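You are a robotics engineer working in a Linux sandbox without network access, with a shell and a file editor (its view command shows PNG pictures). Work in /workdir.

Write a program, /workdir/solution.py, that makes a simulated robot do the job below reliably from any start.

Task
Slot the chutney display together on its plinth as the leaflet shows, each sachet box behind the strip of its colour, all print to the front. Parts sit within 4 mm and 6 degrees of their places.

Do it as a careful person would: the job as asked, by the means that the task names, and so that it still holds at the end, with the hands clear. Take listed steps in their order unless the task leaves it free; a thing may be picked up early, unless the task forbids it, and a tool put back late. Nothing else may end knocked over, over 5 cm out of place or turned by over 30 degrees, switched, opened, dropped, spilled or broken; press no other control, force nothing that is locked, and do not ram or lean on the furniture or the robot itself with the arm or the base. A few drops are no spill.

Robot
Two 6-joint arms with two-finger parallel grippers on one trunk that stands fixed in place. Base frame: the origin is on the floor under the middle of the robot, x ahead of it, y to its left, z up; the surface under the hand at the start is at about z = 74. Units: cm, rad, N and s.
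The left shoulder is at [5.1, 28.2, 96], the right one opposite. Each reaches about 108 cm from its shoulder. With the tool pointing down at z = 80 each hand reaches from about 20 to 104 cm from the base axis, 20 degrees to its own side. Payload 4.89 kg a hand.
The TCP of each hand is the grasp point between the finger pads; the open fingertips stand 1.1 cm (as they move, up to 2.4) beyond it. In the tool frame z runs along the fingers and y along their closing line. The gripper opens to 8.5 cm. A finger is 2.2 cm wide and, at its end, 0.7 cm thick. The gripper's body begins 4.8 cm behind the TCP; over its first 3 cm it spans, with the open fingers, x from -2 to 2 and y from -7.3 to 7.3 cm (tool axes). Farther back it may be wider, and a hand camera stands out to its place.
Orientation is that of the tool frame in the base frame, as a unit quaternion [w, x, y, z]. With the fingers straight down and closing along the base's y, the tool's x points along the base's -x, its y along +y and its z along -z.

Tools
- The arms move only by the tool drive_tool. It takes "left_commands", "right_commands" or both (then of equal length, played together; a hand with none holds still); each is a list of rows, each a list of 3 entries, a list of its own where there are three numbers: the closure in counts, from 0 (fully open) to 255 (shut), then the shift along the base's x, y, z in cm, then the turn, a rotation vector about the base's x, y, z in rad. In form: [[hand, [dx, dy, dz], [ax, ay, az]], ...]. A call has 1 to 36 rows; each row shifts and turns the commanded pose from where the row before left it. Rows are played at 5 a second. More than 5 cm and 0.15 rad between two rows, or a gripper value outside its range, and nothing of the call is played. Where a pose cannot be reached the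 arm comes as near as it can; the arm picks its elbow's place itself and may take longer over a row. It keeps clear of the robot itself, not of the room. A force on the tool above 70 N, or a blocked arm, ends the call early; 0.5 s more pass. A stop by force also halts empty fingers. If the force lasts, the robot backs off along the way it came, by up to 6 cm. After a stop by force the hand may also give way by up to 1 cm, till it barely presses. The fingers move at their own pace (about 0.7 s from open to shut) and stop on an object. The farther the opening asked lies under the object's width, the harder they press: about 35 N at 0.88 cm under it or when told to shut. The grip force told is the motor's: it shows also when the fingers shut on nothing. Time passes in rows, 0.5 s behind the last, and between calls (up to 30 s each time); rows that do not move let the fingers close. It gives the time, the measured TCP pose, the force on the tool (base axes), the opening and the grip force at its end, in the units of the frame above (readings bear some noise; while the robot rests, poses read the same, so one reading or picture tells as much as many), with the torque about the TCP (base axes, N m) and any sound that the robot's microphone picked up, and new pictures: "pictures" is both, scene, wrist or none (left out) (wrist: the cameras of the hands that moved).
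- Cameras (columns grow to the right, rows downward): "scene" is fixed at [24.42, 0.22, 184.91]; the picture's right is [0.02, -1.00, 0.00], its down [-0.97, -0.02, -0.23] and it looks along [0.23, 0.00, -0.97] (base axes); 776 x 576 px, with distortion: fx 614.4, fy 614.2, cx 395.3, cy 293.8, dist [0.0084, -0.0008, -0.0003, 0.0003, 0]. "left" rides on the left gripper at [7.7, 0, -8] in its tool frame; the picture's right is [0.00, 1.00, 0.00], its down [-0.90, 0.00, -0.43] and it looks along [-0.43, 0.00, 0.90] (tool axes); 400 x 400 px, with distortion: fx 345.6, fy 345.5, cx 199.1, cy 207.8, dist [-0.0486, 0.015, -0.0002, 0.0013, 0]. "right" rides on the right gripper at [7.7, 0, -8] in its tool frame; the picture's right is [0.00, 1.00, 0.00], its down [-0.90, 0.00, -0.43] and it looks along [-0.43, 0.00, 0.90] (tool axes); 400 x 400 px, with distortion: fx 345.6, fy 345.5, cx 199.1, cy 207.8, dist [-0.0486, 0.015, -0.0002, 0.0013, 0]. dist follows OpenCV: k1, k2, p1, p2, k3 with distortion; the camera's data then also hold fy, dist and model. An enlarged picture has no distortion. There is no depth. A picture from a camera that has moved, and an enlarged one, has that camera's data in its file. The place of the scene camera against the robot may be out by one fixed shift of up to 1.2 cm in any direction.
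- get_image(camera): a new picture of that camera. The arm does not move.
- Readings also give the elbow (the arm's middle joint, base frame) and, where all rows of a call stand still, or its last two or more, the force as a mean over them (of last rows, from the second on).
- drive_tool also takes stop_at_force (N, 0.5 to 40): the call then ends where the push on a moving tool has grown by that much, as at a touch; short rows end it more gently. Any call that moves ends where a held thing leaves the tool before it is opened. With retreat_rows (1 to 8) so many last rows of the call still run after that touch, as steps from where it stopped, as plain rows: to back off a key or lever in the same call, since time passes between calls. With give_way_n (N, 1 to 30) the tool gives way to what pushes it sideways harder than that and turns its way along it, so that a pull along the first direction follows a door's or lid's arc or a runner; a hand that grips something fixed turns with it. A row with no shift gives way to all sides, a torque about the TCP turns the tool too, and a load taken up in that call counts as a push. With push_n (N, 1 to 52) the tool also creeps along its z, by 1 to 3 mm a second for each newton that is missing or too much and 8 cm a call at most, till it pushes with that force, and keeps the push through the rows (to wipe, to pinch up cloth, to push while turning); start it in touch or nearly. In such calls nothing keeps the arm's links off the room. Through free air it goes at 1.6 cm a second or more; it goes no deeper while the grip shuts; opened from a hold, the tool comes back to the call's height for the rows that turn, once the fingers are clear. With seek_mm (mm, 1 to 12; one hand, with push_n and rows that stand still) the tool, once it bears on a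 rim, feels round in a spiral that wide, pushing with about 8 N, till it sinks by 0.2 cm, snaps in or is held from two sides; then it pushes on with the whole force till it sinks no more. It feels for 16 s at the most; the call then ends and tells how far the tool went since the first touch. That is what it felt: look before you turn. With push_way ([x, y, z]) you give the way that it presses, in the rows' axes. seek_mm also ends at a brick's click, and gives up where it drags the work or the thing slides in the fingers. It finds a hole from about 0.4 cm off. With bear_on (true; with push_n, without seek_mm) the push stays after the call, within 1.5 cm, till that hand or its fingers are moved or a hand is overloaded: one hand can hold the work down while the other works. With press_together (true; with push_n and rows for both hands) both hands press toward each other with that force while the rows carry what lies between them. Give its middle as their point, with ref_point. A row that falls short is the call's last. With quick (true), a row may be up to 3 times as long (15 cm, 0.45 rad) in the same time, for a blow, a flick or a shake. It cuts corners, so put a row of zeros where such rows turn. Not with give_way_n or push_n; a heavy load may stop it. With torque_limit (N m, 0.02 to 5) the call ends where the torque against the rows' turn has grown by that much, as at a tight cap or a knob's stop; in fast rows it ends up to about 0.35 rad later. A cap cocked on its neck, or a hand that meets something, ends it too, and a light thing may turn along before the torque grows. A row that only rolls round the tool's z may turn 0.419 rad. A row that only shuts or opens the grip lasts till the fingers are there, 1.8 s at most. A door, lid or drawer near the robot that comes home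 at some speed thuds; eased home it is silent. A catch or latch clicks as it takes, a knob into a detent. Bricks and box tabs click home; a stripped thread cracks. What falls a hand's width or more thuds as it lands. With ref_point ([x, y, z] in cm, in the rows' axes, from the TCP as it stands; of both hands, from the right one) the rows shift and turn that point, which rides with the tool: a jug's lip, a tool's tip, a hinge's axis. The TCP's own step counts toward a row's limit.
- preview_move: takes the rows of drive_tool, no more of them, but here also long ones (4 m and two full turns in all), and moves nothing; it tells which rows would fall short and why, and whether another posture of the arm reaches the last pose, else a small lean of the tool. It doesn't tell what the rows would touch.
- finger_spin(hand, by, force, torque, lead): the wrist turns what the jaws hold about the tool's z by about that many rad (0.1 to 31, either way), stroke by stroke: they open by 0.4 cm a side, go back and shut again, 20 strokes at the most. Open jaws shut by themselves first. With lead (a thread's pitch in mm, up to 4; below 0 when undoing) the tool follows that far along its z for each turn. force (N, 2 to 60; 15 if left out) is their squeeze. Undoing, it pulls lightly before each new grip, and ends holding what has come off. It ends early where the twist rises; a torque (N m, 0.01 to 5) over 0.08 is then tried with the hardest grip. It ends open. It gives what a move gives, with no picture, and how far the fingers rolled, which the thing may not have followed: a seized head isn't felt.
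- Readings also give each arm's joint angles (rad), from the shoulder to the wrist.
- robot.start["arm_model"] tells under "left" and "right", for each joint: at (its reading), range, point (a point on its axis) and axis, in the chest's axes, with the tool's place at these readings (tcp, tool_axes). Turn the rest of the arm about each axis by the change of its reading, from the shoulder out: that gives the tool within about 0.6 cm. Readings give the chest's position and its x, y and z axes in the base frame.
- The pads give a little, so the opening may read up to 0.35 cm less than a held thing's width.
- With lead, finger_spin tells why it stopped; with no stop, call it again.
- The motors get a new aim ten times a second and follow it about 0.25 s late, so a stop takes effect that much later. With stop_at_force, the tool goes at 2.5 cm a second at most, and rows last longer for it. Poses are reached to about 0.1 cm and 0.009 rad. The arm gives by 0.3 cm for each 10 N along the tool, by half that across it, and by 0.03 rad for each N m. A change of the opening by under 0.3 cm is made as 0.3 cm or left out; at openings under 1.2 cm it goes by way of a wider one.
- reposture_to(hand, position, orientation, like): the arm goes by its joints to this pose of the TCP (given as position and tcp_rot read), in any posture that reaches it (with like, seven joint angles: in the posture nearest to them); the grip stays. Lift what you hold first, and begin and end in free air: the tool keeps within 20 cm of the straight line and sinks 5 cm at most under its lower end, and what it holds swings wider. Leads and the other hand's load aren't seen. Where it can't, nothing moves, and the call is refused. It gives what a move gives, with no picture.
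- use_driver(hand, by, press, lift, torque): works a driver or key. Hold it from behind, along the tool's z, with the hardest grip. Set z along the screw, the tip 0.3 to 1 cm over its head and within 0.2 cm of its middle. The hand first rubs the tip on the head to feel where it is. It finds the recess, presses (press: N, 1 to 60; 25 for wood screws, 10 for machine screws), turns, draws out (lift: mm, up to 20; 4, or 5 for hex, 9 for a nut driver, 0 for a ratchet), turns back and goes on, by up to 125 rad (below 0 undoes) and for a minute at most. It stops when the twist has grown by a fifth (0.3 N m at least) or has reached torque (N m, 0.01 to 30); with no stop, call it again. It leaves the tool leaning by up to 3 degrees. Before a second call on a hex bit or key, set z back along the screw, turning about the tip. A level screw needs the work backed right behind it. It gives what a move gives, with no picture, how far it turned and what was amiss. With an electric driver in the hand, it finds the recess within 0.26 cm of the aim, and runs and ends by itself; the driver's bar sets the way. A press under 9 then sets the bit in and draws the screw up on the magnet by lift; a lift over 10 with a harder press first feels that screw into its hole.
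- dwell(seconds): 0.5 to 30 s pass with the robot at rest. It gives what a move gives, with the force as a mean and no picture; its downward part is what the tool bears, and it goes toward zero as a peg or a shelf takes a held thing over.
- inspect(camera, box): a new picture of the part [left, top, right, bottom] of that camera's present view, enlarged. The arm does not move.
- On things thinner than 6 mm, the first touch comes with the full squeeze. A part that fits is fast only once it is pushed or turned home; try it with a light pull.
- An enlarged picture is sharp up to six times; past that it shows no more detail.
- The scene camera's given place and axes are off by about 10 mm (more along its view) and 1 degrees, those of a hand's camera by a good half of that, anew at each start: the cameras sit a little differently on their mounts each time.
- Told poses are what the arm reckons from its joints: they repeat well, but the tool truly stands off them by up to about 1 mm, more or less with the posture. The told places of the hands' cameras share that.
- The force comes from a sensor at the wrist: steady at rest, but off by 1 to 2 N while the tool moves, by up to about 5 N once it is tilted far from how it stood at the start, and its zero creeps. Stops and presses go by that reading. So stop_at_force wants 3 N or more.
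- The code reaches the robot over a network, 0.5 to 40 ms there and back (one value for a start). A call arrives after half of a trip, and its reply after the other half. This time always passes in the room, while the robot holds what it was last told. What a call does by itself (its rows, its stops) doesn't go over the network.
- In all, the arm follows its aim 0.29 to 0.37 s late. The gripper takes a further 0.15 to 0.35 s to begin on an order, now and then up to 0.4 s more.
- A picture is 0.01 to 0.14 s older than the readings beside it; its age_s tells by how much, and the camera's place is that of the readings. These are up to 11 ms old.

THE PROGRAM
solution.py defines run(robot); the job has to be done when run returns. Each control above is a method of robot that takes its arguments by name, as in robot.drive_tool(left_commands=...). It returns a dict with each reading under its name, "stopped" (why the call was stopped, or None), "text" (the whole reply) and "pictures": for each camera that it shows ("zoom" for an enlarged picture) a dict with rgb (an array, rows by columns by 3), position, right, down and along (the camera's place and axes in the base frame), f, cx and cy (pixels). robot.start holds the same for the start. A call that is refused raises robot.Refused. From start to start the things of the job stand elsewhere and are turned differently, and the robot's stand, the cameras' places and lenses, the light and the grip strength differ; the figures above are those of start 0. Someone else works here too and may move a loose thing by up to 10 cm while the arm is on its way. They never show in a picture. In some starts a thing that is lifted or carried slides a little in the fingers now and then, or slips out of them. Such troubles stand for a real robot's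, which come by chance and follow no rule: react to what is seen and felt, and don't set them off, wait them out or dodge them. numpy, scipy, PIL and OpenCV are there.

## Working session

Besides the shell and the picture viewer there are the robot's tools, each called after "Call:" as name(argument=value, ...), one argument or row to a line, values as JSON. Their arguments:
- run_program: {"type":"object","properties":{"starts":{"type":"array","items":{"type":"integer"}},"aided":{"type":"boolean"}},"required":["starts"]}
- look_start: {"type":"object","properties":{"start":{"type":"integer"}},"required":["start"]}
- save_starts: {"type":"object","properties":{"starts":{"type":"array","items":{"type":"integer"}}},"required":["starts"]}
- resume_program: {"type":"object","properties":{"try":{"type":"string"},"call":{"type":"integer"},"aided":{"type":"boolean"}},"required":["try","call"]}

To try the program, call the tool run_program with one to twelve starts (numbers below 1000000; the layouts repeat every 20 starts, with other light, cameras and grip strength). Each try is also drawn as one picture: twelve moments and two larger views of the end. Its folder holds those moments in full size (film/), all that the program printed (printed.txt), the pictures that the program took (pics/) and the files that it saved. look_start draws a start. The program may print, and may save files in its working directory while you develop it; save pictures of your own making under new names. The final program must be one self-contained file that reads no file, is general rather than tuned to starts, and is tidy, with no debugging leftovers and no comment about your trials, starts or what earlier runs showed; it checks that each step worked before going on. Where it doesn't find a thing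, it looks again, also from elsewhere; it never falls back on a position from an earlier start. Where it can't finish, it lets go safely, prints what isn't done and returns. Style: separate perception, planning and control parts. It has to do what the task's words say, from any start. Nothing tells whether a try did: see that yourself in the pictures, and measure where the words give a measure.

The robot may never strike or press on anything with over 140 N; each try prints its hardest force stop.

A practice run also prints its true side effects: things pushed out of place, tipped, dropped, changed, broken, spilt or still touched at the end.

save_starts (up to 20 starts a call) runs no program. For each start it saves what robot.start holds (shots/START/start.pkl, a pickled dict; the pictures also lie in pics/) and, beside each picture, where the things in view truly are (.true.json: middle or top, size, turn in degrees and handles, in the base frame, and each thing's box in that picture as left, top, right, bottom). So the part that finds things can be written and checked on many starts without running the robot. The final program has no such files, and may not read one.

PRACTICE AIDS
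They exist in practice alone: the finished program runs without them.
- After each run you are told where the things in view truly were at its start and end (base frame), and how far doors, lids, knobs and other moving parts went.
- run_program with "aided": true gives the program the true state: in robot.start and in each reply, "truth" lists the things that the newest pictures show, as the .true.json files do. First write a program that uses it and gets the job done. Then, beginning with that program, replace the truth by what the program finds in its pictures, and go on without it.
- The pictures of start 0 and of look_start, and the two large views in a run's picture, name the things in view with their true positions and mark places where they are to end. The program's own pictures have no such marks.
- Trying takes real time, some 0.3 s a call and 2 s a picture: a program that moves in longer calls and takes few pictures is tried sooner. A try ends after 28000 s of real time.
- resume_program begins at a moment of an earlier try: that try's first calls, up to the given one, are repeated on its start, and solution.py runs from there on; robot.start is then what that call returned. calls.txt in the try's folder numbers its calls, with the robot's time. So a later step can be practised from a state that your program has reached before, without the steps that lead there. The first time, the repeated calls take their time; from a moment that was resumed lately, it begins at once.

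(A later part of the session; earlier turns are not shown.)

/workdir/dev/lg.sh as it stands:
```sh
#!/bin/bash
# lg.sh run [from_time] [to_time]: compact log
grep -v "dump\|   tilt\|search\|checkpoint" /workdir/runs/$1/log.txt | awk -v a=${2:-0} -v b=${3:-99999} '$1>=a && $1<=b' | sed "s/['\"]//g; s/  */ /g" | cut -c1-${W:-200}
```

Call:
run_program(
  starts=[5,7,13,15,18],
  aided=true,
)

```text
start 5: the program ran to its end; ended at 1318 s after 786 calls; force stops 0; side effects: none; picture: runs/049_start5/film.png
truly, at the start (base frame, cm): display plinth middle [61.8, -6.2, 75.2], turned -88.0 degrees; stepped rib middle [62.4, 24.5, 84.0], turned -88.0 degrees; stepped rib middle [67.4, 24.7, 84.0], turned -88.0 degrees; stepped rib middle [72.4, 24.9, 84.0], turned -88.0 degrees; display tread middle [43.3, -33.1, 75.6], turned -92.0 degrees; orange front strip middle [47.4, 23.9, 77.6], turned -88.0 degrees; mango sachet box middle [67.0, -31.2, 76.8], turned -93.0 degrees; display tread middle [51.6, -33.5, 75.6], turned -92.0 degrees; green front strip middle [52.4, 24.1, 77.6], turned -88.0 degrees; mint sachet box middle [42.1, -1.2, 76.8], turned 118.0 degrees; display tread middle [59.9, -33.8, 75.6], turned -92.0 degrees; purple front strip middle [42.4, 23.7, 77.6], turned -88.0 degrees; date sachet box middle [72.0, -31.3, 76.8], turned -89.0 degrees; red header board middle [57.4, 24.3, 81.1], turned -88.0 degrees; star flag middle [67.2, -45.7, 85.2], turned -75.0 degrees; board stand middle [57.4, 24.3, 75.0], turned -88.0 degrees
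truly, at the end (base frame, cm): display plinth middle [61.8, -6.2, 75.2], turned -88.0 degrees; stepped rib middle [61.5, 1.3, 83.9], turned 2.0 degrees; stepped rib middle [61.8, -6.2, 83.9], turned 2.0 degrees; stepped rib middle [62.1, -13.7, 83.9], turned 2.0 degrees; display tread middle [55.5, -6.4, 80.6], turned -88.0 degrees; orange front strip middle [52.9, -6.5, 79.8], turned -88.0 degrees; mango sachet box middle [55.5, -6.4, 83.7], turned -88.0 degrees; display tread middle [61.5, -6.3, 85.1], turned -88.0 degrees; green front strip middle [58.8, -6.3, 84.3], turned -88.0 degrees; mint sachet box middle [61.6, -6.1, 88.2], turned -88.0 degrees; display tread middle [67.5, -6.0, 89.6], turned -88.0 degrees; purple front strip middle [64.8, -6.1, 88.8], turned -88.0 degrees; date sachet box middle [67.5, -6.0, 92.7], turned -88.0 degrees; red header board middle [70.8, -5.9, 95.9], turned -88.0 degrees; star flag middle [56.0, -18.7, 85.2], turned -88.0 degrees; coriander sauce bottle middle [51.2, -59.2, 84.2], turned -55.0 degrees
built

start 7: the program ran to its end; ended at 1174 s after 715 calls; force stops 0; side effects: none; picture: runs/049_start7/film.png
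truly, at the start (base frame, cm): display plinth middle [60.2, 13.5, 75.2], turned -96.0 degrees; stepped rib middle [60.8, 43.2, 84.0], turned -94.0 degrees; stepped rib middle [65.7, 42.8, 84.0], turned -94.0 degrees; stepped rib middle [70.7, 42.5, 84.0], turned -94.0 degrees; display tread middle [41.7, -21.7, 75.6], turned -76.0 degrees; orange front strip middle [45.8, 44.2, 77.6], turned -94.0 degrees; mango sachet box middle [67.4, -17.7, 76.8], turned -89.0 degrees; display tread middle [49.8, -19.7, 75.6], turned -76.0 degrees; green front strip middle [50.8, 43.9, 77.6], turned -94.0 degrees; mint sachet box middle [41.8, 9.6, 76.8], turned 80.0 degrees; display tread middle [57.8, -17.6, 75.6], turned -76.0 degrees; purple front strip middle [40.8, 44.5, 77.6], turned -94.0 degrees; date sachet box middle [72.5, -17.0, 76.8], turned -90.0 degrees; red header board middle [55.8, 43.5, 81.1], turned -94.0 degrees; star flag middle [69.8, -32.0, 85.2], turned -93.0 degrees; flag foot middle [70.4, -32.0, 75.5], turned -93.0 degrees
truly, at the end (base frame, cm): display plinth middle [60.2, 13.5, 75.2], turned -96.0 degrees; stepped rib middle [60.9, 20.9, 83.9], turned -6.0 degrees; stepped rib middle [60.2, 13.5, 83.9], turned -6.0 degrees; stepped rib middle [59.4, 6.0, 83.9], turned -6.0 degrees; display tread middle [53.9, 14.1, 80.6], turned -96.0 degrees; orange front strip middle [51.3, 14.4, 79.8], turned -96.0 degrees; mango sachet box middle [53.8, 14.1, 83.7], turned -96.0 degrees; display tread middle [59.9, 13.5, 85.1], turned -96.0 degrees; green front strip middle [57.2, 13.8, 84.3], turned -96.0 degrees; mint sachet box middle [59.9, 13.5, 88.2], turned -96.0 degrees; display tread middle [65.9, 12.9, 89.6], turned -96.0 degrees; purple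 front strip middle [63.2, 13.2, 88.8], turned -96.0 degrees; date sachet box middle [65.8, 12.9, 92.7], turned -96.0 degrees; red header board middle [69.1, 12.5, 95.9], turned -96.0 degrees; star flag middle [52.7, 2.4, 85.2], turned -96.0 degrees; coriander sauce bottle middle [51.2, -44.2, 84.2], turned -55.0 degrees
built

start 13: the program ran to its end; ended at 1372 s after 803 calls; force stops 0; side effects: none; picture: runs/049_start13/film.png
truly, at the start (base frame, cm): display plinth middle [56.3, -0.5, 75.2], turned -93.0 degrees; stepped rib middle [58.2, 29.3, 84.0], turned -106.0 degrees; stepped rib middle [63.0, 27.9, 84.0], turned -106.0 degrees; stepped rib middle [67.8, 26.5, 84.0], turned -106.0 degrees; display tread middle [37.7, -28.6, 75.6], turned -98.0 degrees; orange front strip middle [43.8, 33.4, 77.6], turned -106.0 degrees; mango sachet box middle [62.9, -24.7, 76.8], turned -89.0 degrees; display tread middle [46.0, -29.7, 75.6], turned -98.0 degrees; green front strip middle [48.6, 32.0, 77.6], turned -106.0 degrees; mint sachet box middle [38.0, -4.9, 76.8], turned 113.0 degrees; display tread middle [54.2, -30.8, 75.6], turned -98.0 degrees; purple front strip middle [38.9, 34.8, 77.6], turned -106.0 degrees; date sachet box middle [67.5, -27.0, 76.8], turned -90.0 degrees; red header board middle [53.4, 30.7, 81.1], turned -106.0 degrees; star flag middle [62.1, -40.6, 85.2], turned -77.0 degrees; leaflet middle [79.4, -23.0, 87.3], turned -90.0 degrees
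truly, at the end (base frame, cm): display plinth middle [56.3, -0.5, 75.2], turned -93.0 degrees; stepped rib middle [56.6, 7.0, 83.9], turned -2.0 degrees; stepped rib middle [56.2, -0.5, 83.9], turned -3.0 degrees; stepped rib middle [55.9, -8.0, 83.9], turned -2.0 degrees; display tread middle [49.9, -0.2, 80.6], turned -92.0 degrees; orange front strip middle [47.2, -0.2, 79.8], turned -93.0 degrees; mango sachet box middle [49.9, -0.2, 83.7], turned -92.0 degrees; display tread middle [55.9, -0.5, 85.1], turned -92.0 degrees; green front strip middle [53.2, -0.4, 84.3], turned -92.0 degrees; mint sachet box middle [56.0, -0.5, 88.2], turned -92.0 degrees; display tread middle [61.9, -0.7, 89.6], turned -92.0 degrees; purple front strip middle [59.2, -0.6, 88.8], turned -92.0 degrees; date sachet box middle [61.9, -0.8, 92.7], turned -92.0 degrees; red header board middle [65.2, -0.9, 95.9], turned -92.0 degrees; star flag middle [49.5, -12.2, 85.2], turned -93.0 degrees; coriander sauce bottle middle [46.2, -54.2, 84.2], turned -55.0 degrees
1217 flag it was no longer where it had been seen
built

start 15: the program ran to its end; ended at 1354 s after 783 calls; force stops 0; side effects: none; picture: runs/049_start15/film.png
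truly, at the start (base frame, cm): display plinth middle [57.5, -4.1, 75.2], turned -94.0 degrees; stepped rib middle [60.1, 27.2, 84.0], turned -101.0 degrees; stepped rib middle [65.0, 26.3, 84.0], turned -101.0 degrees; stepped rib middle [69.9, 25.4, 84.0], turned -101.0 degrees; display tread middle [42.6, -34.2, 75.6], turned -101.0 degrees; orange front strip middle [45.3, 30.0, 77.6], turned -101.0 degrees; mango sachet box middle [67.6, -29.4, 76.8], turned -88.0 degrees; display tread middle [50.7, -35.8, 75.6], turned -101.0 degrees; green front strip middle [50.3, 29.1, 77.6], turned -101.0 degrees; mint sachet box middle [41.3, 0.5, 76.8], turned -103.0 degrees; display tread middle [58.9, -37.3, 75.6], turned -101.0 degrees; purple front strip middle [40.4, 30.9, 77.6], turned -101.0 degrees; date sachet box middle [72.5, -32.0, 76.8], turned -90.0 degrees; red header board middle [55.2, 28.2, 81.1], turned -101.0 degrees; star flag middle [68.5, -45.3, 85.2], turned -76.0 degrees; coriander sauce bottle middle [58.8, -59.2, 84.2], turned -140.0 degrees
truly, at the end (base frame, cm): display plinth middle [57.5, -4.1, 75.2], turned -94.0 degrees; stepped rib middle [58.0, 3.4, 83.9], turned -4.0 degrees; stepped rib middle [57.6, -4.1, 83.9], turned -4.0 degrees; stepped rib middle [57.1, -11.6, 83.9], turned -4.0 degrees; display tread middle [51.3, -3.7, 80.6], turned -94.0 degrees; orange front strip middle [48.5, -3.6, 79.8], turned -94.0 degrees; mango sachet box middle [51.2, -3.7, 83.7], turned -94.0 degrees; display tread middle [57.3, -4.2, 85.1], turned -94.0 degrees; green front strip middle [54.6, -4.0, 84.3], turned -94.0 degrees; mint sachet box middle [57.3, -4.1, 88.2], turned -94.0 degrees; display tread middle [63.3, -4.5, 89.6], turned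 -94.0 degrees; purple front strip middle [60.6, -4.3, 88.8], turned -94.0 degrees; date sachet box middle [63.3, -4.5, 92.7], turned -94.0 degrees; red header board middle [51.5, 21.4, 76.2], turned -100.0 degrees; star flag middle [68.5, -45.3, 85.2], turned -76.0 degrees; coriander sauce bottle middle [51.2, -59.2, 84.2], turned -55.0 degrees
980 header the fingers touched something on their way in
1041 header the fingers touched something on their way in
1100 header the fingers touched something on their way in
1159 header the fingers touched something on their way in
1218 header the fingers touched something on their way in
1278 header the fingers touched something on their way in
1338 header the fingers touched something on their way in
Stopped the header failed, as the fingers touched something on their way in

start 18: the program ran to its end; ended at 1265 s after 789 calls; force stops 0; side effects: none; picture: runs/049_start18/film.png
truly, at the start (base frame, cm): display plinth middle [64.8, 4.9, 75.2], turned -92.0 degrees; stepped rib middle [68.1, 33.1, 84.0], turned -97.0 degrees; stepped rib middle [73.1, 32.5, 84.0], turned -97.0 degrees; stepped rib middle [78.0, 31.9, 84.0], turned -97.0 degrees; display tread middle [47.8, -27.1, 75.6], turned -91.0 degrees; orange front strip middle [53.2, 34.9, 77.6], turned -97.0 degrees; mango sachet box middle [72.6, -19.6, 76.8], turned -91.0 degrees; display tread middle [56.1, -27.3, 75.6], turned -91.0 degrees; green front strip middle [58.2, 34.3, 77.6], turned -97.0 degrees; mint sachet box middle [44.9, 10.0, 76.8], turned -80.0 degrees; display tread middle [64.4, -27.5, 75.6], turned -91.0 degrees; purple front strip middle [48.2, 35.5, 77.6], turned -97.0 degrees; date sachet box middle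 [77.5, -22.0, 76.8], turned -90.0 degrees; red header board middle [63.1, 33.7, 81.1], turned -97.0 degrees; star flag middle [75.2, -35.8, 85.2], turned -89.0 degrees; board stand middle [63.1, 33.7, 75.0], turned -97.0 degrees
truly, at the end (base frame, cm): display plinth middle [64.9, 4.9, 75.2], turned -92.0 degrees; stepped rib middle [65.1, 12.4, 83.9], turned -2.0 degrees; stepped rib middle [64.9, 4.9, 83.9], turned -2.0 degrees; stepped rib middle [64.6, -2.6, 83.9], turned -2.0 degrees; display tread middle [58.6, 5.1, 80.6], turned -92.0 degrees; orange front strip middle [55.9, 5.1, 79.8], turned -92.0 degrees; mango sachet box middle [58.7, 5.0, 83.7], turned -92.0 degrees; display tread middle [64.6, 4.9, 85.1], turned -92.0 degrees; green front strip middle [61.9, 4.9, 84.3], turned -92.0 degrees; mint sachet box middle [64.6, 4.8, 88.2], turned -92.0 degrees; display tread middle [70.6, 4.7, 89.6], turned -92.0 degrees; purple front strip middle [67.9, 4.7, 88.8], turned -92.0 degrees; date sachet box middle [70.6, 4.7, 92.7], turned -92.0 degrees; red header board middle [73.9, 4.5, 95.9], turned -92.0 degrees; star flag middle [58.2, -7.0, 85.2], turned -92.0 degrees; coriander sauce bottle middle [56.2, -49.2, 84.2], turned -55.0 degrees
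384 top tread it was no longer where it had been seen
488 orange strip it lies where it cannot be gripped
1110 flag it was no longer where it had been seen
built
```

```bash
cd /workdir && ls runs | tail -8 && W=190 dev/lg.sh 049_start15 880 1120 | grep -v preview | grep -v guess | head -100
```

```text
048_start14
048_start4
048_start9
049_start13
049_start15
049_start18
049_start5
049_start7
 894 stand [0.2 0.3 0.43 0.33 0.2 0.16 0.13]
 894 silhouettes [237.15 228.71 223.04 215.36 214.55 213.94]
 894 silhouettes [688.54 686.86 686.1 685.96 685.34 682.31]
 894 LOCATED header red [54.49 21.08 76.15] yaw -99.0 tilt 89.9 ERR rel [-0.1 -0.04 0.02] yaw -0.5 tilt 90 plinth [ 0.02 -0.02 -0.07]
 905 drag? [-2.96 0.47 0. ] 2
 925 left stopped: stopped in row 6 (left hand): the force on the tool changed by as much [54.49, 21.16, 78.91] [1.6, 0.6, 0.1] 0.0
 925 touch [0. 0.08 0.11] [1.6 0.6 0.1]
 928 dragged [-2.94 0.53 0.09] [2.9 1.5 2.9]
 950 stand [0.2 0.34 0.48 0.35 0.28 0.26 0.23]
 950 silhouettes [651.17 651.05 650.95 650.49 650.21 649.37]
 950 silhouettes [650.73 649.92 648.72 648.38 648.35 647.56]
 950 LOCATED header red [51.54 21.52 76.14] yaw -100.0 tilt 90.0 ERR rel [-0.14 0.01 0.01] yaw -0.6 tilt 90 plinth [ 0.02 -0.02 -0.07]
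 976 support 1.00/151 ERR rel [-0.23 0.07 0.02] yaw -0.6 tilt 90 plinth [ 0.02 -0.02 -0.07]
 976 grasp red [51.61 21.61 76.15] yaw -100.0 tilt 90.0 opening 2.6 width 0.5 [ 9.1 0. 11. ] False 7 [-10.04 54.12 -9.59]
 980 left stopped: stopped in row 9 (left hand): the force on the tool changed by as much [45.12, 11.38, 77.56] [0.4, 1.2, -0.4] 2.56
 980 SETBACK header the fingers touched something on their way in
 980 at [(left, array([45.12, 11.38, 77.56]), 2.56), (right, array([ 42.05, -46.02, 113.82]), 8.53)]
 1011 stand [0.2 0.34 0.48 0.35 0.28 0.25 0.23]
 1011 silhouettes [650.09 648.89 648.69 648.4 647.06 646.3 ]
 1011 silhouettes [648.4 648.26 647.98 647.39 647.08 645.64]
 1011 LOCATED header red [51.54 21.52 76.14] yaw -100.1 tilt 89.9 ERR rel [-0.14 0.01 0.01] yaw -0.6 tilt 90 plinth [ 0.02 -0.02 -0.07]
 1038 support 0.98/149 ERR rel [-0.28 0.06 0.02] yaw -0.6 tilt 90 plinth [ 0.02 -0.02 -0.07]
 1038 grasp red [51.6 21.66 76.15] yaw -100.0 tilt 90.0 opening 2.6 width 0.5 [ 9.1 0. 11. ] False 7 [-10.04 54.15 -9.58]
 1041 left stopped: stopped in row 4 (left hand): the force on the tool changed by as much [44.86, 9.17, 79.28] [1.5, 1.6, 0.6] 2.59
 1041 SETBACK header the fingers touched something on their way in
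 1041 at [(left, array([44.86, 9.17, 79.28]), 2.59), (right, array([ 41.97, -46. , 113.93]), 8.53)]
 1072 stand [0.2 0.34 0.47 0.34 0.28 0.25 0.23]
 1072 silhouettes [653.13 651.84 651.65 651.49 651.25 650.21]
 1072 silhouettes [652.87 652.51 652.36 651.58 650.86 648.13]
 1072 LOCATED header red [51.56 21.53 76.15] yaw -100.0 tilt 89.9 ERR rel [-0.15 0.03 0.02] yaw -0.6 tilt 90 plinth [ 0.02 -0.02 -0.07]
 1098 support 0.99/150 ERR rel [-0.27 0.08 0.02] yaw -0.6 tilt 90 plinth [ 0.02 -0.02 -0.07]
 1098 grasp red [51.62 21.64 76.15] yaw -100.0 tilt 90.0 opening 2.6 width 0.5 [ 9.1 0. 11. ] False 7 [-10.04 54.15 -9.59]
 1100 left stopped: stopped in row 3 (left hand): the force on the tool changed by as much [44.8, 9.01, 79.27] [0.6, 2.0, 0.8] 2.59
 1100 SETBACK header the fingers touched something on their way in
 1100 at [(left, array([44.8 , 9.01, 79.27]), 2.59), (right, array([ 41.96, -46.01, 113.93]), 8.53)]
```

```bash
cd /workdir && wc -l src/*.py && cat src/60_job.py
```

```text
    20 src/00_head.py
   208 src/10_geometry.py
   159 src/20_kit.py
   557 src/30_perception.py
   181 src/35_fallen.py
   207 src/40_planning.py
   266 src/45_grasps.py
   181 src/50_control.py
   807 src/60_job.py
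  2586 total


# ======================================================================================
# The job
# ======================================================================================

TABLE_GUESS = 74.0
FIRST_BACK = 70.0     # the greatest x to which an arm may come till the kit has been seen
BEHIND_PLINTH, BEHIND_KIT = 27.0, 10.0  # and from then on
CLEAR_HEIGHT = 24.0   # over the table: an empty hand travels at least this high
SURVEY_HEIGHT = 40.0
SURVEY_SPOTS = ((44, -5), (36, -32), (36, 30), (54, -40), (56, 30), (26, -5), (26, 26), (70, 34),
                (66, -28), (26, -35), (44, 10), (62, 0), (44, -52), (44, 48))
CALIBRATION_VIEWS = ((0, 25, 42), (0, 2, 34), (-70, 24, 37), (40, 24, 37), (-25, 42, 42))  # heading, slant, distance
HANDOVER_SPOTS = ((46, 0), (54, 0), (38, 0))
HEAVIEST_PART = 3.5
DRAG_FORCE = 4.0
ATTEMPTS, FLAG_ATTEMPTS = 8, 16
NUDGES = ((0, 0), (0, 0), (0.12, 0), (-0.12, 0), (0, -0.12), (0, 0.12))
FLAG_REST = pose((0, -0.1, 0.03), (-0.005, 0.014, 0))  # from its place: leaning lightly on the walls of its hole

# How far things may be from where they are expected: three shifts and three turns.
PLINTH_PLAY = (0.25, 0.25, 0.15, 0.0005, 0.0005, 0.008)
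SEATED_PLAY = {
    RIBS: (0.04, 0.03, 0.02, 0.012, 0.001, 0.002),
    BOXES: (0.15, 0.1, 0.03, 0.002, 0.002, 0.008),
    FLAGS: (0.05, 0.05, 0.03, 0.03, 0.03, 0.008),
    **dict.fromkeys((TREADS, STRIPS, HEADERS), (0.15, 0.1, 0.03, 0.015, 0.002, 0.008)),
}
UNSEATED_PLAY = (0.4, 0.4, 0.4, 0.04, 0.04, 0.04)
OWN_VIEW_PLAY = (0.02, 0.02, 0.04, 0.0005, 0.0005, 0.0005)
OTHER_VIEW_PLAY = (0.12, 0.12, 0.12, 0.002, 0.002, 0.002)
HANDOVER_PLAY = (0.3, 0.3, 0.3, 0.02, 0.02, 0.02)


class PlinthMoved(Setback):
    """The display is not where it was."""


@dataclass(eq=False)
class Stray:
    """A part that is neither in its holder nor known to be in its place."""
    part: Part
    body: Body        # where it was last known to be
    home: np.ndarray  # where it stood in its holder
    views: list = ()  # those that show it there; none while it is lost


class Job:
    """What is known of the table, and the steps that build the display."""

    def __init__(self, robot):
        readings = dict(robot.start)
        self.left, self.right = (Arm(robot, readings, name) for name in ("left", "right"))
        self.plinth = self.stand = self.sides = None
        self.back = FIRST_BACK
        self.loose, self.strays = [], []
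        self.placed, self.homes = {}, {}
        self.setbacks, self.tried = 0, []  # with the present part

    # ---- What stands where ----

    @property
    def table(self):
        return self.plinth.pose[2, 3] if self.plinth else TABLE_GUESS

    @property
    def display(self):
        return ([self.plinth] if self.plinth else []) + list(self.placed.values())

    @property
    def scene(self):
        return self.display + self.loose + [stray.body for stray in self.strays if stray.views]

    @property
    def floor(self):
        """The height under which a looking hand does not go."""
        return max([self.table + CLEAR_HEIGHT] + [body.corners[:, 2].max() + 2 for body in self.scene])

    def loose_like(self, part):
        return list(filter(part.looks_like, self.loose))

    def site(self, body):
        """The room for a hand that works on the body."""
        others = [other for other in self.scene + [self.stand] if other and other is not body]
        return Site(self.table, self.sides, self.back, nearest_first(others, body.centre))

    def near(self, body):
        """The loose body and its neighbours."""
        return [other for other in self.loose if np.linalg.norm(other.centre - body.centre) < 9]

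    def missing(self):
        """For each sort of part that is still needed but not located, one such part and their number."""
        needed = {}
        for part in PARTS:
            if part not in self.placed:
                needed.setdefault((part.kind, part.colour), []).append(part)
        known = self.loose + [stray.body for stray in self.strays]
        counts = [(parts[0], len(parts) - sum(map(parts[0].looks_like, known))) for parts in needed.values()]
        return [(part, count) for part, count in counts if count > 0]

    def rib_offsets(self, part):
        """How far each rib is out, through its lean and its play, where the part meets it."""
        _, y, z = part.place[:3, 3]
        points = [np.array([x, y, z + part.kind.entry]) for x in RIB_PLACES]
        return np.array([apply(self.placed[rib].chain[1].T @ inverse(rib.place), point) - point
                         for rib, point in zip(PARTS, points)])

    def place_of(self, part):
        """Where the part belongs now: what the ribs carry goes with them."""
        if part.kind in (RIBS, FLAGS):
            return self.plinth.pose @ part.place
        offsets = self.rib_offsets(part)
        return self.plinth.pose @ shifted(part.place, (offsets.min(0) + offsets.max(0)) * (0.5, 0.5, 0))

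    # ---- Getting about ----

    def other(self, arm):
        return self.right if arm is self.left else self.left

    def path_to(self, arm, goal):
        top = highest_near(arm.aim[:3, 3], goal[:3, 3], 12, self.scene)
        lowest = swept(hand_points(0), arm.aim, goal)[:, 2].min()
        return route(arm.aim, goal, max(self.table + CLEAR_HEIGHT, top + 2) + 0.6 - lowest)

    def travel(self, arm, goals):
        """Takes an empty hand to the first of the poses that it can reach and that has room behind it."""
        for goal in goals:
            if reach_ahead(goal, FULLY_OPEN) > self.back:
                continue
            if np.all(np.abs(difference(goal, arm.aim)) < (0.15,) * 3 + (0.015,) * 3):
                return
            self.make_room(self.other(arm), goal, 19)
            path = self.path_to(arm, goal)
            if arm.can_reach(path):
                return arm.go(path)
        raise OutOfReach(f"the {arm.name} arm could not reach")

    def descend(self, arm, goal):
        """Takes an empty hand to over the goal, and down to it with care."""
        self.make_room(self.other(arm), goal)
        arm.go(self.path_to(arm, goal)[:2])
        if not arm.move([goal], APPROACH, guard=6):
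            raise Setback("the hand touched something on its way down")

    def arms_for(self, spot):
        """Both arms, the one on the spot's side first."""
        beside = spot[1] - self.plinth.centre[1]
        left = spot[1] > 5 if abs(beside) < 17 else beside > 0
        return (self.left, self.right) if left else (self.right, self.left)

    def park(self, arm):
        arm.go(self.path_to(arm, tool_pose((42, 46 * arm.side, self.table + SURVEY_HEIGHT))))

    def make_room(self, arm, spot, distance=34):
        """Parks an empty hand that is near the spot or beyond it."""
        offset = arm.aim[:2, 3] - spot[:2, 3]
        if not arm.load and (np.linalg.norm(offset) < distance or offset[1] * arm.side < 0):
            self.park(arm)

    def look(self, arm, points=None):
        other = self.other(arm)
        screens = [arm.outline(), other.outline(), Body(CAMERA, None, Joint(other.pose))]
        return View(arm.picture(points), arm.mount, screens, arm.tint)

    def survey_views(self):
        """Yields views of the table from one spot after the other."""
        for x, y in SURVEY_SPOTS:
            arm = self.left if y > 0 else self.right
            goal = tool_pose((min(x, self.back - 10), y, self.table + SURVEY_HEIGHT))
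            self.make_room(self.other(arm), goal, 28)
            if arm.can_reach(self.path_to(arm, goal)):
                self.travel(arm, [goal])
                arm.set_opening(FULLY_OPEN)
                yield self.look(arm)

    def views_round(self, spot):
        """Views of a spot on the table from all round."""
        arm, other = self.arms_for(spot)
        self.make_room(other, pose(spot), 45)
        arm.set_opening(FULLY_OPEN)
        views = []
        for heading in np.radians((-120, -60, 0, 60, 120)):
            with contextlib.suppress(OutOfReach):
                self.travel(arm, [viewpoint(spot + 3 * UP, heading, np.radians(slant), 42, self.floor)
                                  for slant in (30, 18)])
                views.append(self.look(arm))
        return views

    # ---- Finding things ----

    def set_up(self):
        """Finds the plinth and calibrates both hand cameras on it."""
        for arm in (self.left, self.right):
            self.travel(arm, [tool_pose((44, 22 * arm.side, self.table + SURVEY_HEIGHT))])
        for view in self.survey_views():
            self.plinth = find_plinth(view, TABLE_GUESS)
            if self.plinth:
                self.back = self.plinth.centre[0] + BEHIND_PLINTH
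                if all(self.calibrate(arm) for arm in (self.right, self.left)):
                    return
            self.plinth, self.back = None, FIRST_BACK
        raise Setback("the plinth was not found")

    def calibrate(self, arm):
        self.make_room(self.other(arm), self.plinth.pose, 45)
        views = []
        for heading, slant, distance in CALIBRATION_VIEWS:
            target = apply(self.plinth.pose, (0, 0, PLINTH_TOP))
            self.travel(arm, [viewpoint(target, np.radians(heading * arm.side + turn), np.radians(slant), distance,
                                        self.floor) for turn in (0, 20, -20, 45, -45)])
            views.append(self.look(arm))
        self.travel(arm, [tool_pose(self.plinth.pose[:3, 3] + (3, 0, PLINTH_TOP + 6))])
        views.append(self.look(arm))
        arm.mount.T = np.eye(4)
        arm.tint = np.median([view.tint for view in views], axis=0)
        ok = calibrate(views, arm.mount, self.plinth)  #DEV
        log("calibrated", arm.name, ok, difference(np.eye(4), arm.mount.T), show(self.plinth)); return ok  #DEV
        return calibrate(views, arm.mount, self.plinth)

    def search(self, view):
        """Adds the missing parts that the view shows to the loose ones."""
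        self.loose += find(view, self.missing(), self.table, self.scene)
        log("search: missing", [(p.name, n) for p, n in self.missing()])  #DEV

    def survey(self, part=None):
        """Looks over the table till this part, or else every part, is located."""
        for view in self.survey_views():
            self.search(view)
            if not self.missing() or (part and self.loose_like(part)):
                return

    def resurvey(self, spot):
        """Forgets the loose parts round a spot and finds them anew. Those that no longer stand count as strays."""
        forgotten = [body for body in self.loose if np.linalg.norm(body.centre - spot) < 32]
        self.loose = [body for body in self.loose if body not in forgotten]
        self.survey()
        for part, count in self.missing():
            for body in nearest_first(filter(part.looks_like, forgotten), spot)[:count]:
                self.strays.append(Stray(part, body, body.pose))

    def mislaid(self, part, body):
        """The setback for a loose body that is not as it was seen. After an earlier setback it counts as a stray."""
        if self.setbacks:
            self.loose.remove(body)
            self.strays.append(Stray(part, body, body.pose))
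        self.resurvey(body.centre)
        return Setback("it was no longer where it had been seen")

    def inspect(self, arm, part, body):
        """Looks at a loose part afresh, measures it and reads which way its print faces. Returns the view.

        A tread has no print and counts as facing like the plinth. After repeated setbacks it looks from elsewhere.
        """
        arm.set_opening(FULLY_OPEN)
        self.make_room(self.other(arm), body.pose)
        goals = inspection_poses(body, self.floor)
        self.travel(arm, goals[self.setbacks // 2:] + goals)
        near = self.near(body)
        view = self.look(arm, np.vstack([other.corners for other in near]))
        found = refit([view], near, self.scene, (12, 8, 5, 3, 2))
        log("inspect", show(body), body in found, len(found), len(near))  #DEV
        if body not in found:
            raise self.mislaid(part, body)
        if body.shape.print_area and not face_print_forward(view, body, self.scene):
            raise Setback("its print could not be made out")
        if body.shape is TREAD and body.pose[:3, 0] @ self.plinth.pose[:3, 0] < 0:
            body.chain[0].T = body.pose @ HALF_TURN
        return view

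    def leads(self, stray):
        """Yields spots where a stray part may lie: under where it was last, then wherever its colour shows."""
        yield stray.body.centre
        for view in self.survey_views():
            spots = [spot for spot in patches_of(view, stray.part.colour, self.scene, self.table) if spot[0] < self.back]
            yield from sorted(spots, key=lambda spot: np.linalg.norm(spot - stray.body.centre))

    def relocate(self, stray, spot, again=True):
        """Looks for a stray part from all round a spot, and again from round the part if it lies well off that."""
        spot = np.r_[spot[:2], self.table]
        views = self.views_round(spot)
        if len(views) < 2:
            return
        if stray.part.kind in (RIBS, STRIPS, HEADERS):
            self.stand = find_stand(views, stray.home, self.table, self.scene) or self.stand
        obstacles = self.site(stray.body).obstacles
        keep("locate", stray.part, stray.body.pose, views, obstacles, spot, _TRUTH)  #DEV
        body = locate(views, stray.part, stray.body.pose, obstacles, spot)
        log("LOCATED", stray.part.name, body and show(body), body and truth_error(self, body))  #DEV
        if body is None:
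            return
        stray.body = body
        if again and np.linalg.norm((body.centre - spot)[:2]) > 12:
            return self.relocate(stray, body.centre, again=False)
        stray.views = views
        near = [other for other in self.loose if np.linalg.norm(other.centre - body.centre) < 16]
        for other in near:
            other.chain[0].loosen(lies_loose(other.shape))
        matches = fit(views, near + [body], obstacles, (7, 5, 3, 2))
        dump("relocate", views[::2], matches)  #DEV

    def seek(self, stray):
        """Finds out how a stray part lies. One that has landed in its place is added to the display."""
        stray.views, searched = [], []
        for spot in self.leads(stray):
            if all(np.linalg.norm((spot - other)[:2]) > 12 for other in searched):
                searched.append(spot)
                self.relocate(stray, spot)
            if stray.views or len(searched) == ATTEMPTS:
                break
        miss = difference(self.place_of(stray.part), stray.body.pose)
        if stray.views and np.linalg.norm(miss[:3]) < 1 and np.linalg.norm(miss[3:]) < 0.12:
            watcher, other = self.arms_for(stray.body.centre)
< truncated lines 324-530 >
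...g_poses(watcher.side, arm.load.part, expected, -np.pi / 2, self.floor))
            views = [self.look(watcher), self.look(arm)]
            follow_slide(views, body, self.scene)
            dump("hold", views, [Matches(v, body, self.scene, 2) for v in views]); log("   hold", pose6(joint.T), truth_error(self, body))  #DEV
        if same_spot(body.shape, expected, body.pose, 0.4):
            joint.T = before

    def put_down(self, arm, spots):
        """Sets the load into its holder at the first of these poses near by that takes it."""
        load, kind = arm.load, arm.load.part.kind
        for spot, aside in itertools.product(spots, (0, 0.15, -0.15)):
            hover, *way = (spot @ pose((0, aside, 0)) @ stage for stage in way_home(kind))
            tool = hover @ inverse(load.in_hand)
            arm.move(route(arm.aim, tool, tool[2, 3] + MOST_SLIDE), APPROACH, guard=20)
            arm.check_load()
            tool = inverse(hover) @ arm.carrying(load.in_hand, hover)
            arm.move([T @ tool for T in way], CREEP, guard=kind.push)
            arm.check_load()
            log("put down", aside, pose6(inverse(spot) @ load.body.pose), arm.force)  #DEV
            if not same_spot(kind.shape, spot, load.body.pose, 0.7):
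                self.check_hold(arm)
            if same_spot(kind.shape, spot, load.body.pose, 0.7):
                arm.release()
                self.loose.append(stored(load.part, spot))
                return
        self.let_go(arm)

    def put_back(self, arm):
        """Takes the load back to its holder or, if it is held any way, to where it lay."""
        load = arm.load
        arm.check_load()
        if fit_to_set(load.grasp, load.home):
            self.carry(arm, raised(load.home, load.part.kind.sunk + 3))
            self.put_down(arm, [load.home])
        else:
            self.carry(arm, raised(load.origin, 2))

    def make_way(self, arm, strip):
        """Moves the header one slot away from a strip in the stand if it leaves the hand no room there."""
        header = next(part for part in PARTS if part.kind is HEADERS)
        for body in [body for body in filter(header.looks_like, self.scene) if crowds(body, strip)]:
            if body in self.loose:
                self.pick(arm, header, body)
                mishap(self, arm, "carry", [raised(arm.aim, 2)] * 2)  #DEV
            else:
                arm = self.rescue(header, next(stray for stray in self.strays if stray.body is body))
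                self.carry(arm, raised(arm.load.home, 5))
            home = arm.load.home
            away = home[:3, 1] * np.sign(home[:3, 1] @ (home[:3, 3] - strip.centre))
            self.put_down(arm, [shifted(home, STAND_PITCH * away), home])
            if not self.loose_like(header):
                raise Setback("the header did not go into another slot of the stand")

    # ---- Setting down ----

    def posts(self, arm, part):
        return watching_poses(arm.side, part, self.place_of(part), yaw_of(self.plinth.pose), self.floor)

    def watch(self, arm, part, skip=0):
        """Sends the free arm to where it sees the part's place, leaving out the first few such posts."""
        arm.set_opening(FULLY_OPEN)
        self.travel(arm, self.posts(arm, part)[skip:])

    def measure(self, arm, part, body):
        """Fits the display and a body by its place to both cameras' views. Returns whether the body is borne out.

        Where it is not, the other arm looks again from elsewhere.
        """
        watcher, plinth, joint = self.other(arm), self.plinth.chain[0], body.chain[1]
        expected = plinth.T, joint.T
        display_seen = False
        for skip in range(3):
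            if skip:
                self.watch(watcher, part, skip)
            views = [self.look(watcher, np.vstack([body.corners, self.plinth.corners])), self.look(arm)]
            for view, play in zip(views, (OTHER_VIEW_PLAY, OWN_VIEW_PLAY)):
                view.chain[0].loosen(play)
            plinth.loosen(PLINTH_PLAY)
            keep("measure", views, body, self.display, self.scene, _TRUTH)  #DEV
            matches = fit_with_display(views, body, self.display, self.scene)
            dump("measure", views, matches); log("   support", ["%.2f/%d" % support(matches, b, view=v) for b in (body, self.plinth) for v in views], "slip", pose6(inverse(joint.prior) @ joint.T), "plinth", pose6(inverse(plinth.prior) @ plinth.T), "view", pose6(inverse(views[0].chain[0].prior) @ views[0].chain[0].T)[:22])  #DEV
            log("   display %.2f" % support(matches, *self.display, view=views[0])[0], "cover %.2f" % coverage(views[0], body, self.scene), truth_error(self, body), "print", body.shape.print_area and print_share(views[0], body, self.scene))  #DEV
            if support(matches, *self.display, view=views[0])[0] > 0.55:
                display_seen = True
                if confirmed(views[:1], matches, body, self.scene):
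                    return True
            plinth.T, joint.T = expected
            log("NOTE not borne out")  #DEV
        if not display_seen:
            raise PlinthMoved("the plinth was no longer where it had been")
        return False

    def measure_load(self, arm):
        arm.check_load()
        if not self.measure(arm, arm.load.part, arm.load.body):
            raise Setback("it could not be made out in the hand")

    def line_up(self, arm, nudge):
        """Corrects the load's pose till it hovers over its place. Returns the tool's poses for the way in."""
        part, body = arm.load.part, arm.load.body
        for _ in range(5):
            self.measure_load(arm)
            way = [self.place_of(part) @ pose((*nudge, 0)) @ stage for stage in way_in(part.kind)]
            hover = way[0]
            miss = difference(hover, body.pose)
            log("line up", part.name, pose6(inverse(hover) @ body.pose), "ribs", self.rib_offsets(part)[:, 0] if part.kind not in (RIBS, FLAGS) else "")  #DEV
            tool = hover @ inverse(arm.load.in_hand)
            arm.move(up_and_over(arm.aim, tool), APPROACH, guard=6)
            if np.linalg.norm(miss[:3]) < 0.5 and np.linalg.norm(miss[3:]) < 0.025:
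                tool = arm.carrying(arm.load.in_hand, hover)
                return [stage @ inverse(hover) @ tool for stage in way]
        raise Setback("it could not be lined up with its place")

    def seat(self, arm):
        """Lowers the load into its place, trying again where it catches."""
        part, body = arm.load.part, arm.load.body
        kind = part.kind
        for nudge in NUDGES:
            hover, near, *way = self.line_up(arm, nudge)
            level = way[-1][2, 3] + 0.4
            if arm.move([hover, near], APPROACH, guard=6):
                arm.move(way, CREEP, guard=kind.push)
                log("lowered", part.name, "%.2f" % (arm.pose[2, 3] - level + 0.3), arm.readings[f"{arm.name}_contact_force"], arm.readings[f"{arm.name}_wrist_torque"])  #DEV
                if kind in (HEADERS, FLAGS) and arm.pose[2, 3] > level and arm.holding:
                    arm.feel_in(kind.push)
            arm.check_load()
            if arm.pose[2, 3] < level and self.measure(arm, part, body):
                log("seated?", pose6(inverse(self.place_of(part)) @ body.pose))  #DEV
                if sits(body, self.place_of(part)):
                    return
            log("NOTE again")  #DEV
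            arm.move([raised(arm.aim, hover[2, 3] - arm.aim[2, 3])], APPROACH, guard=25)
        raise Setback("it would not go into its place")

    def standing(self, part):
        """A body for the part as it stands on its own, about at its place."""
        play = SEATED_PLAY[FLAGS] if part.kind is FLAGS else UNSEATED_PLAY
        return Body(part.kind.shape, part.colour, self.plinth.chain[0], Joint(part.place, play))

    def settle_flag(self, arm):
        """Opens the fingers round the seated flag. Where it tips within the play of its hole, it is stood up again."""
        part, grasp, home = arm.load.part, arm.load.grasp, arm.load.home
        for chances, nudge in zip(reversed(range(FLAG_ATTEMPTS)), itertools.cycle(NUDGES)):
            goal = self.place_of(part) @ pose((*nudge, 0)) @ FLAG_REST
            erect = shifted(goal, (arm.load.body.pose - goal)[:3, 3])
            arm.move([T @ inverse(arm.load.in_hand) for T in (erect, raised(erect, 0.2), raised(goal, 0.3))],
                     CREEP, guard=12)
            arm.move([arm.carrying(arm.load.in_hand, goal)], CREEP, guard=12)
            log("stood up", pose6(inverse(self.place_of(arm.load.part)) @ arm.pose @ arm.load.in_hand), arm.force, arm.readings[f"{arm.name}_wrist_torque"])  #DEV
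            arm.set_opening(FLAGS.width + FLAGS.slack)
            arm.wait(4)
            flag = self.standing(part)
            seen = self.measure(arm, part, flag)
            log("free", seen, pose6(inverse(self.place_of(part)) @ flag.pose))  #DEV
            if not (chances and seen) or np.linalg.norm(flag.centre - apply(self.place_of(part), FLAG.centre)) < 0.3:
                return
            arm.move([flag.pose @ grasp.grip], CREEP, guard=4)
            arm.grip(part, grasp, home)
            self.measure_load(arm)

    def accept(self, arm, stray):
        """Adds a part to the display if it sits in its place on its own. Returns whether it does."""
        part, body = stray.part, self.standing(stray.part)
        seen = self.measure(arm, part, body)
        log("PLACED", part.name, seen, pose6(inverse(self.place_of(part)) @ body.pose))  #DEV
        if not seen or not sits(body, self.place_of(part)):
            return False
        body.chain[1].spread = np.array(SEATED_PLAY[part.kind])
        self.placed[part], self.homes[part] = body, stray.home
        self.strays.remove(stray)
        return True

    def review(self):
        """Looks the display over from both sides. Parts that have left their places count as strays."""
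        corners = np.vstack([body.corners for body in self.display])
        views = []
        for arm in (self.left, self.right):
            self.watch(arm, PARTS[-3])
            views.append(self.look(arm, corners))
            views[-1].chain[0].loosen(OTHER_VIEW_PLAY)
        self.plinth.chain[0].loosen(PLINTH_PLAY)
        matches = fit(views, self.display, self.scene, (7, 5, 3, 2))
        dump("review", views, matches)  #DEV
        for part, body in list(self.placed.items()):
            log("   review", part.name, "%.2f/%d" % support(matches, body), pose6(inverse(self.place_of(part)) @ body.pose), sits(body, self.place_of(part)))  #DEV
            in_place = support(matches, body)[0] > 0.5 and sits(body, self.place_of(part))
            if part.kind not in (RIBS, TREADS) and not in_place:
                del self.placed[part]
                self.strays.append(Stray(part, Body(body.shape, body.colour, Joint(body.pose)), self.homes[part]))

    # ---- The whole ----

    def take(self, part, swap_arms):
        """Takes a part of this sort, a stray one before any other. Returns the arm that holds it."""
        for stray in self.strays:
            if stray.views and part.looks_like(stray.body):
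                return self.rescue(part, stray)
        body = self.choose(part)
        arm, watcher = self.arms_for(body.centre)[::-1 if swap_arms else 1]
        if part.kind is STRIPS:
            self.make_way(arm, body)
        if np.linalg.norm(self.posts(watcher, part)[0][:2, 3] - body.centre[:2]) > 36:
            self.watch(watcher, part)
        self.pick(arm, part, body)
        return arm

    def install(self, part, swap_arms):
        checkpoint(self, part.name)  #DEV
        for stray in list(self.strays):
            if not stray.views or part.looks_like(stray.body):
                self.seek(stray)
        if part in self.placed:
            return
        arm = self.take(part, swap_arms)
        self.carry(arm, self.place_of(part) @ way_in(part.kind)[0])
        self.watch(self.other(arm), part)
        self.seat(arm)
        if part.kind is FLAGS:
            self.settle_flag(arm)
        if not self.accept(arm, self.let_go(arm)):
            raise Setback("it did not sit in its place after letting go")

    def get_clear(self, arm):
        """Raises an empty hand out of the work. Where the robot itself is in the way, it edges away from that."""
        for _ in range(ATTEMPTS):
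            if arm.move([raised(arm.aim, max(self.floor + 3 - arm.aim[2, 3], 0))], CARRY, guard=10):
                return
            arm.move([shifted(arm.aim, (1.5, 1.5 * arm.side, 0.5))], APPROACH, guard=6)

    def recover(self):
        """Leaves both hands empty and clear of the work. What cannot be put back is lowered till it touches."""
        for arm in (self.left, self.right):
            if not arm.load and arm.aim[2, 3] < self.floor - 2:
                arm.move([backed(arm.aim, 6)], APPROACH, guard=8)
            if arm.load:
                with contextlib.suppress(Setback):
                    self.put_back(arm)
            if arm.load and arm.holding:
                arm.move([raised(arm.aim, self.table - arm.load.body.corners[:, 2].min())], APPROACH, guard=4)
            if arm.load:
                self.let_go(arm)
            self.get_clear(arm)

    def persist(self, part):
        """Installs the part, starting afresh after each setback."""
        self.setbacks, self.tried, swap_arms = 0, [], False
        while part not in self.placed:
            try:
                self.install(part, swap_arms)
            except Setback as setback:
                log("SETBACK", part.name, setback)  #DEV
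                trouble(self, part, setback)  #DEV
                self.setbacks += 1
                self.recover()
                if self.setbacks == ATTEMPTS:
                    raise Setback(f"the {part.name} failed, as {setback}")
                if isinstance(setback, PlinthMoved):
                    self.follow_plinth()
                swap_arms ^= isinstance(setback, OutOfReach)

    def take_stock(self):
        """Finds the plinth and the parts, and notes how far they spread."""
        self.set_up()
        self.survey()
        x, y, _ = np.vstack([body.corners for body in self.scene]).T
        self.sides, self.back = (y.min() - 3, y.max() + 3), max(self.back, x.max() + BEHIND_KIT)

    def build(self):
        """Installs all parts, and again those that a last look finds out of place."""
        for part in PARTS:
            self.persist(part)
        self.review()
        for part in PARTS:
            self.persist(part)


def run(robot):
    job = Job(robot)
    try:
        job.take_stock()
        job.build()
        print("The display is built.")
    except Setback as setback:
        print(f"Stopped: {setback}.")
        print("Not in place:", ", ".join(part.name for part in PARTS if part not in job.placed))
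    for arm in (job.left, job.right):
        with contextlib.suppress(Setback):
            job.park(arm)
```

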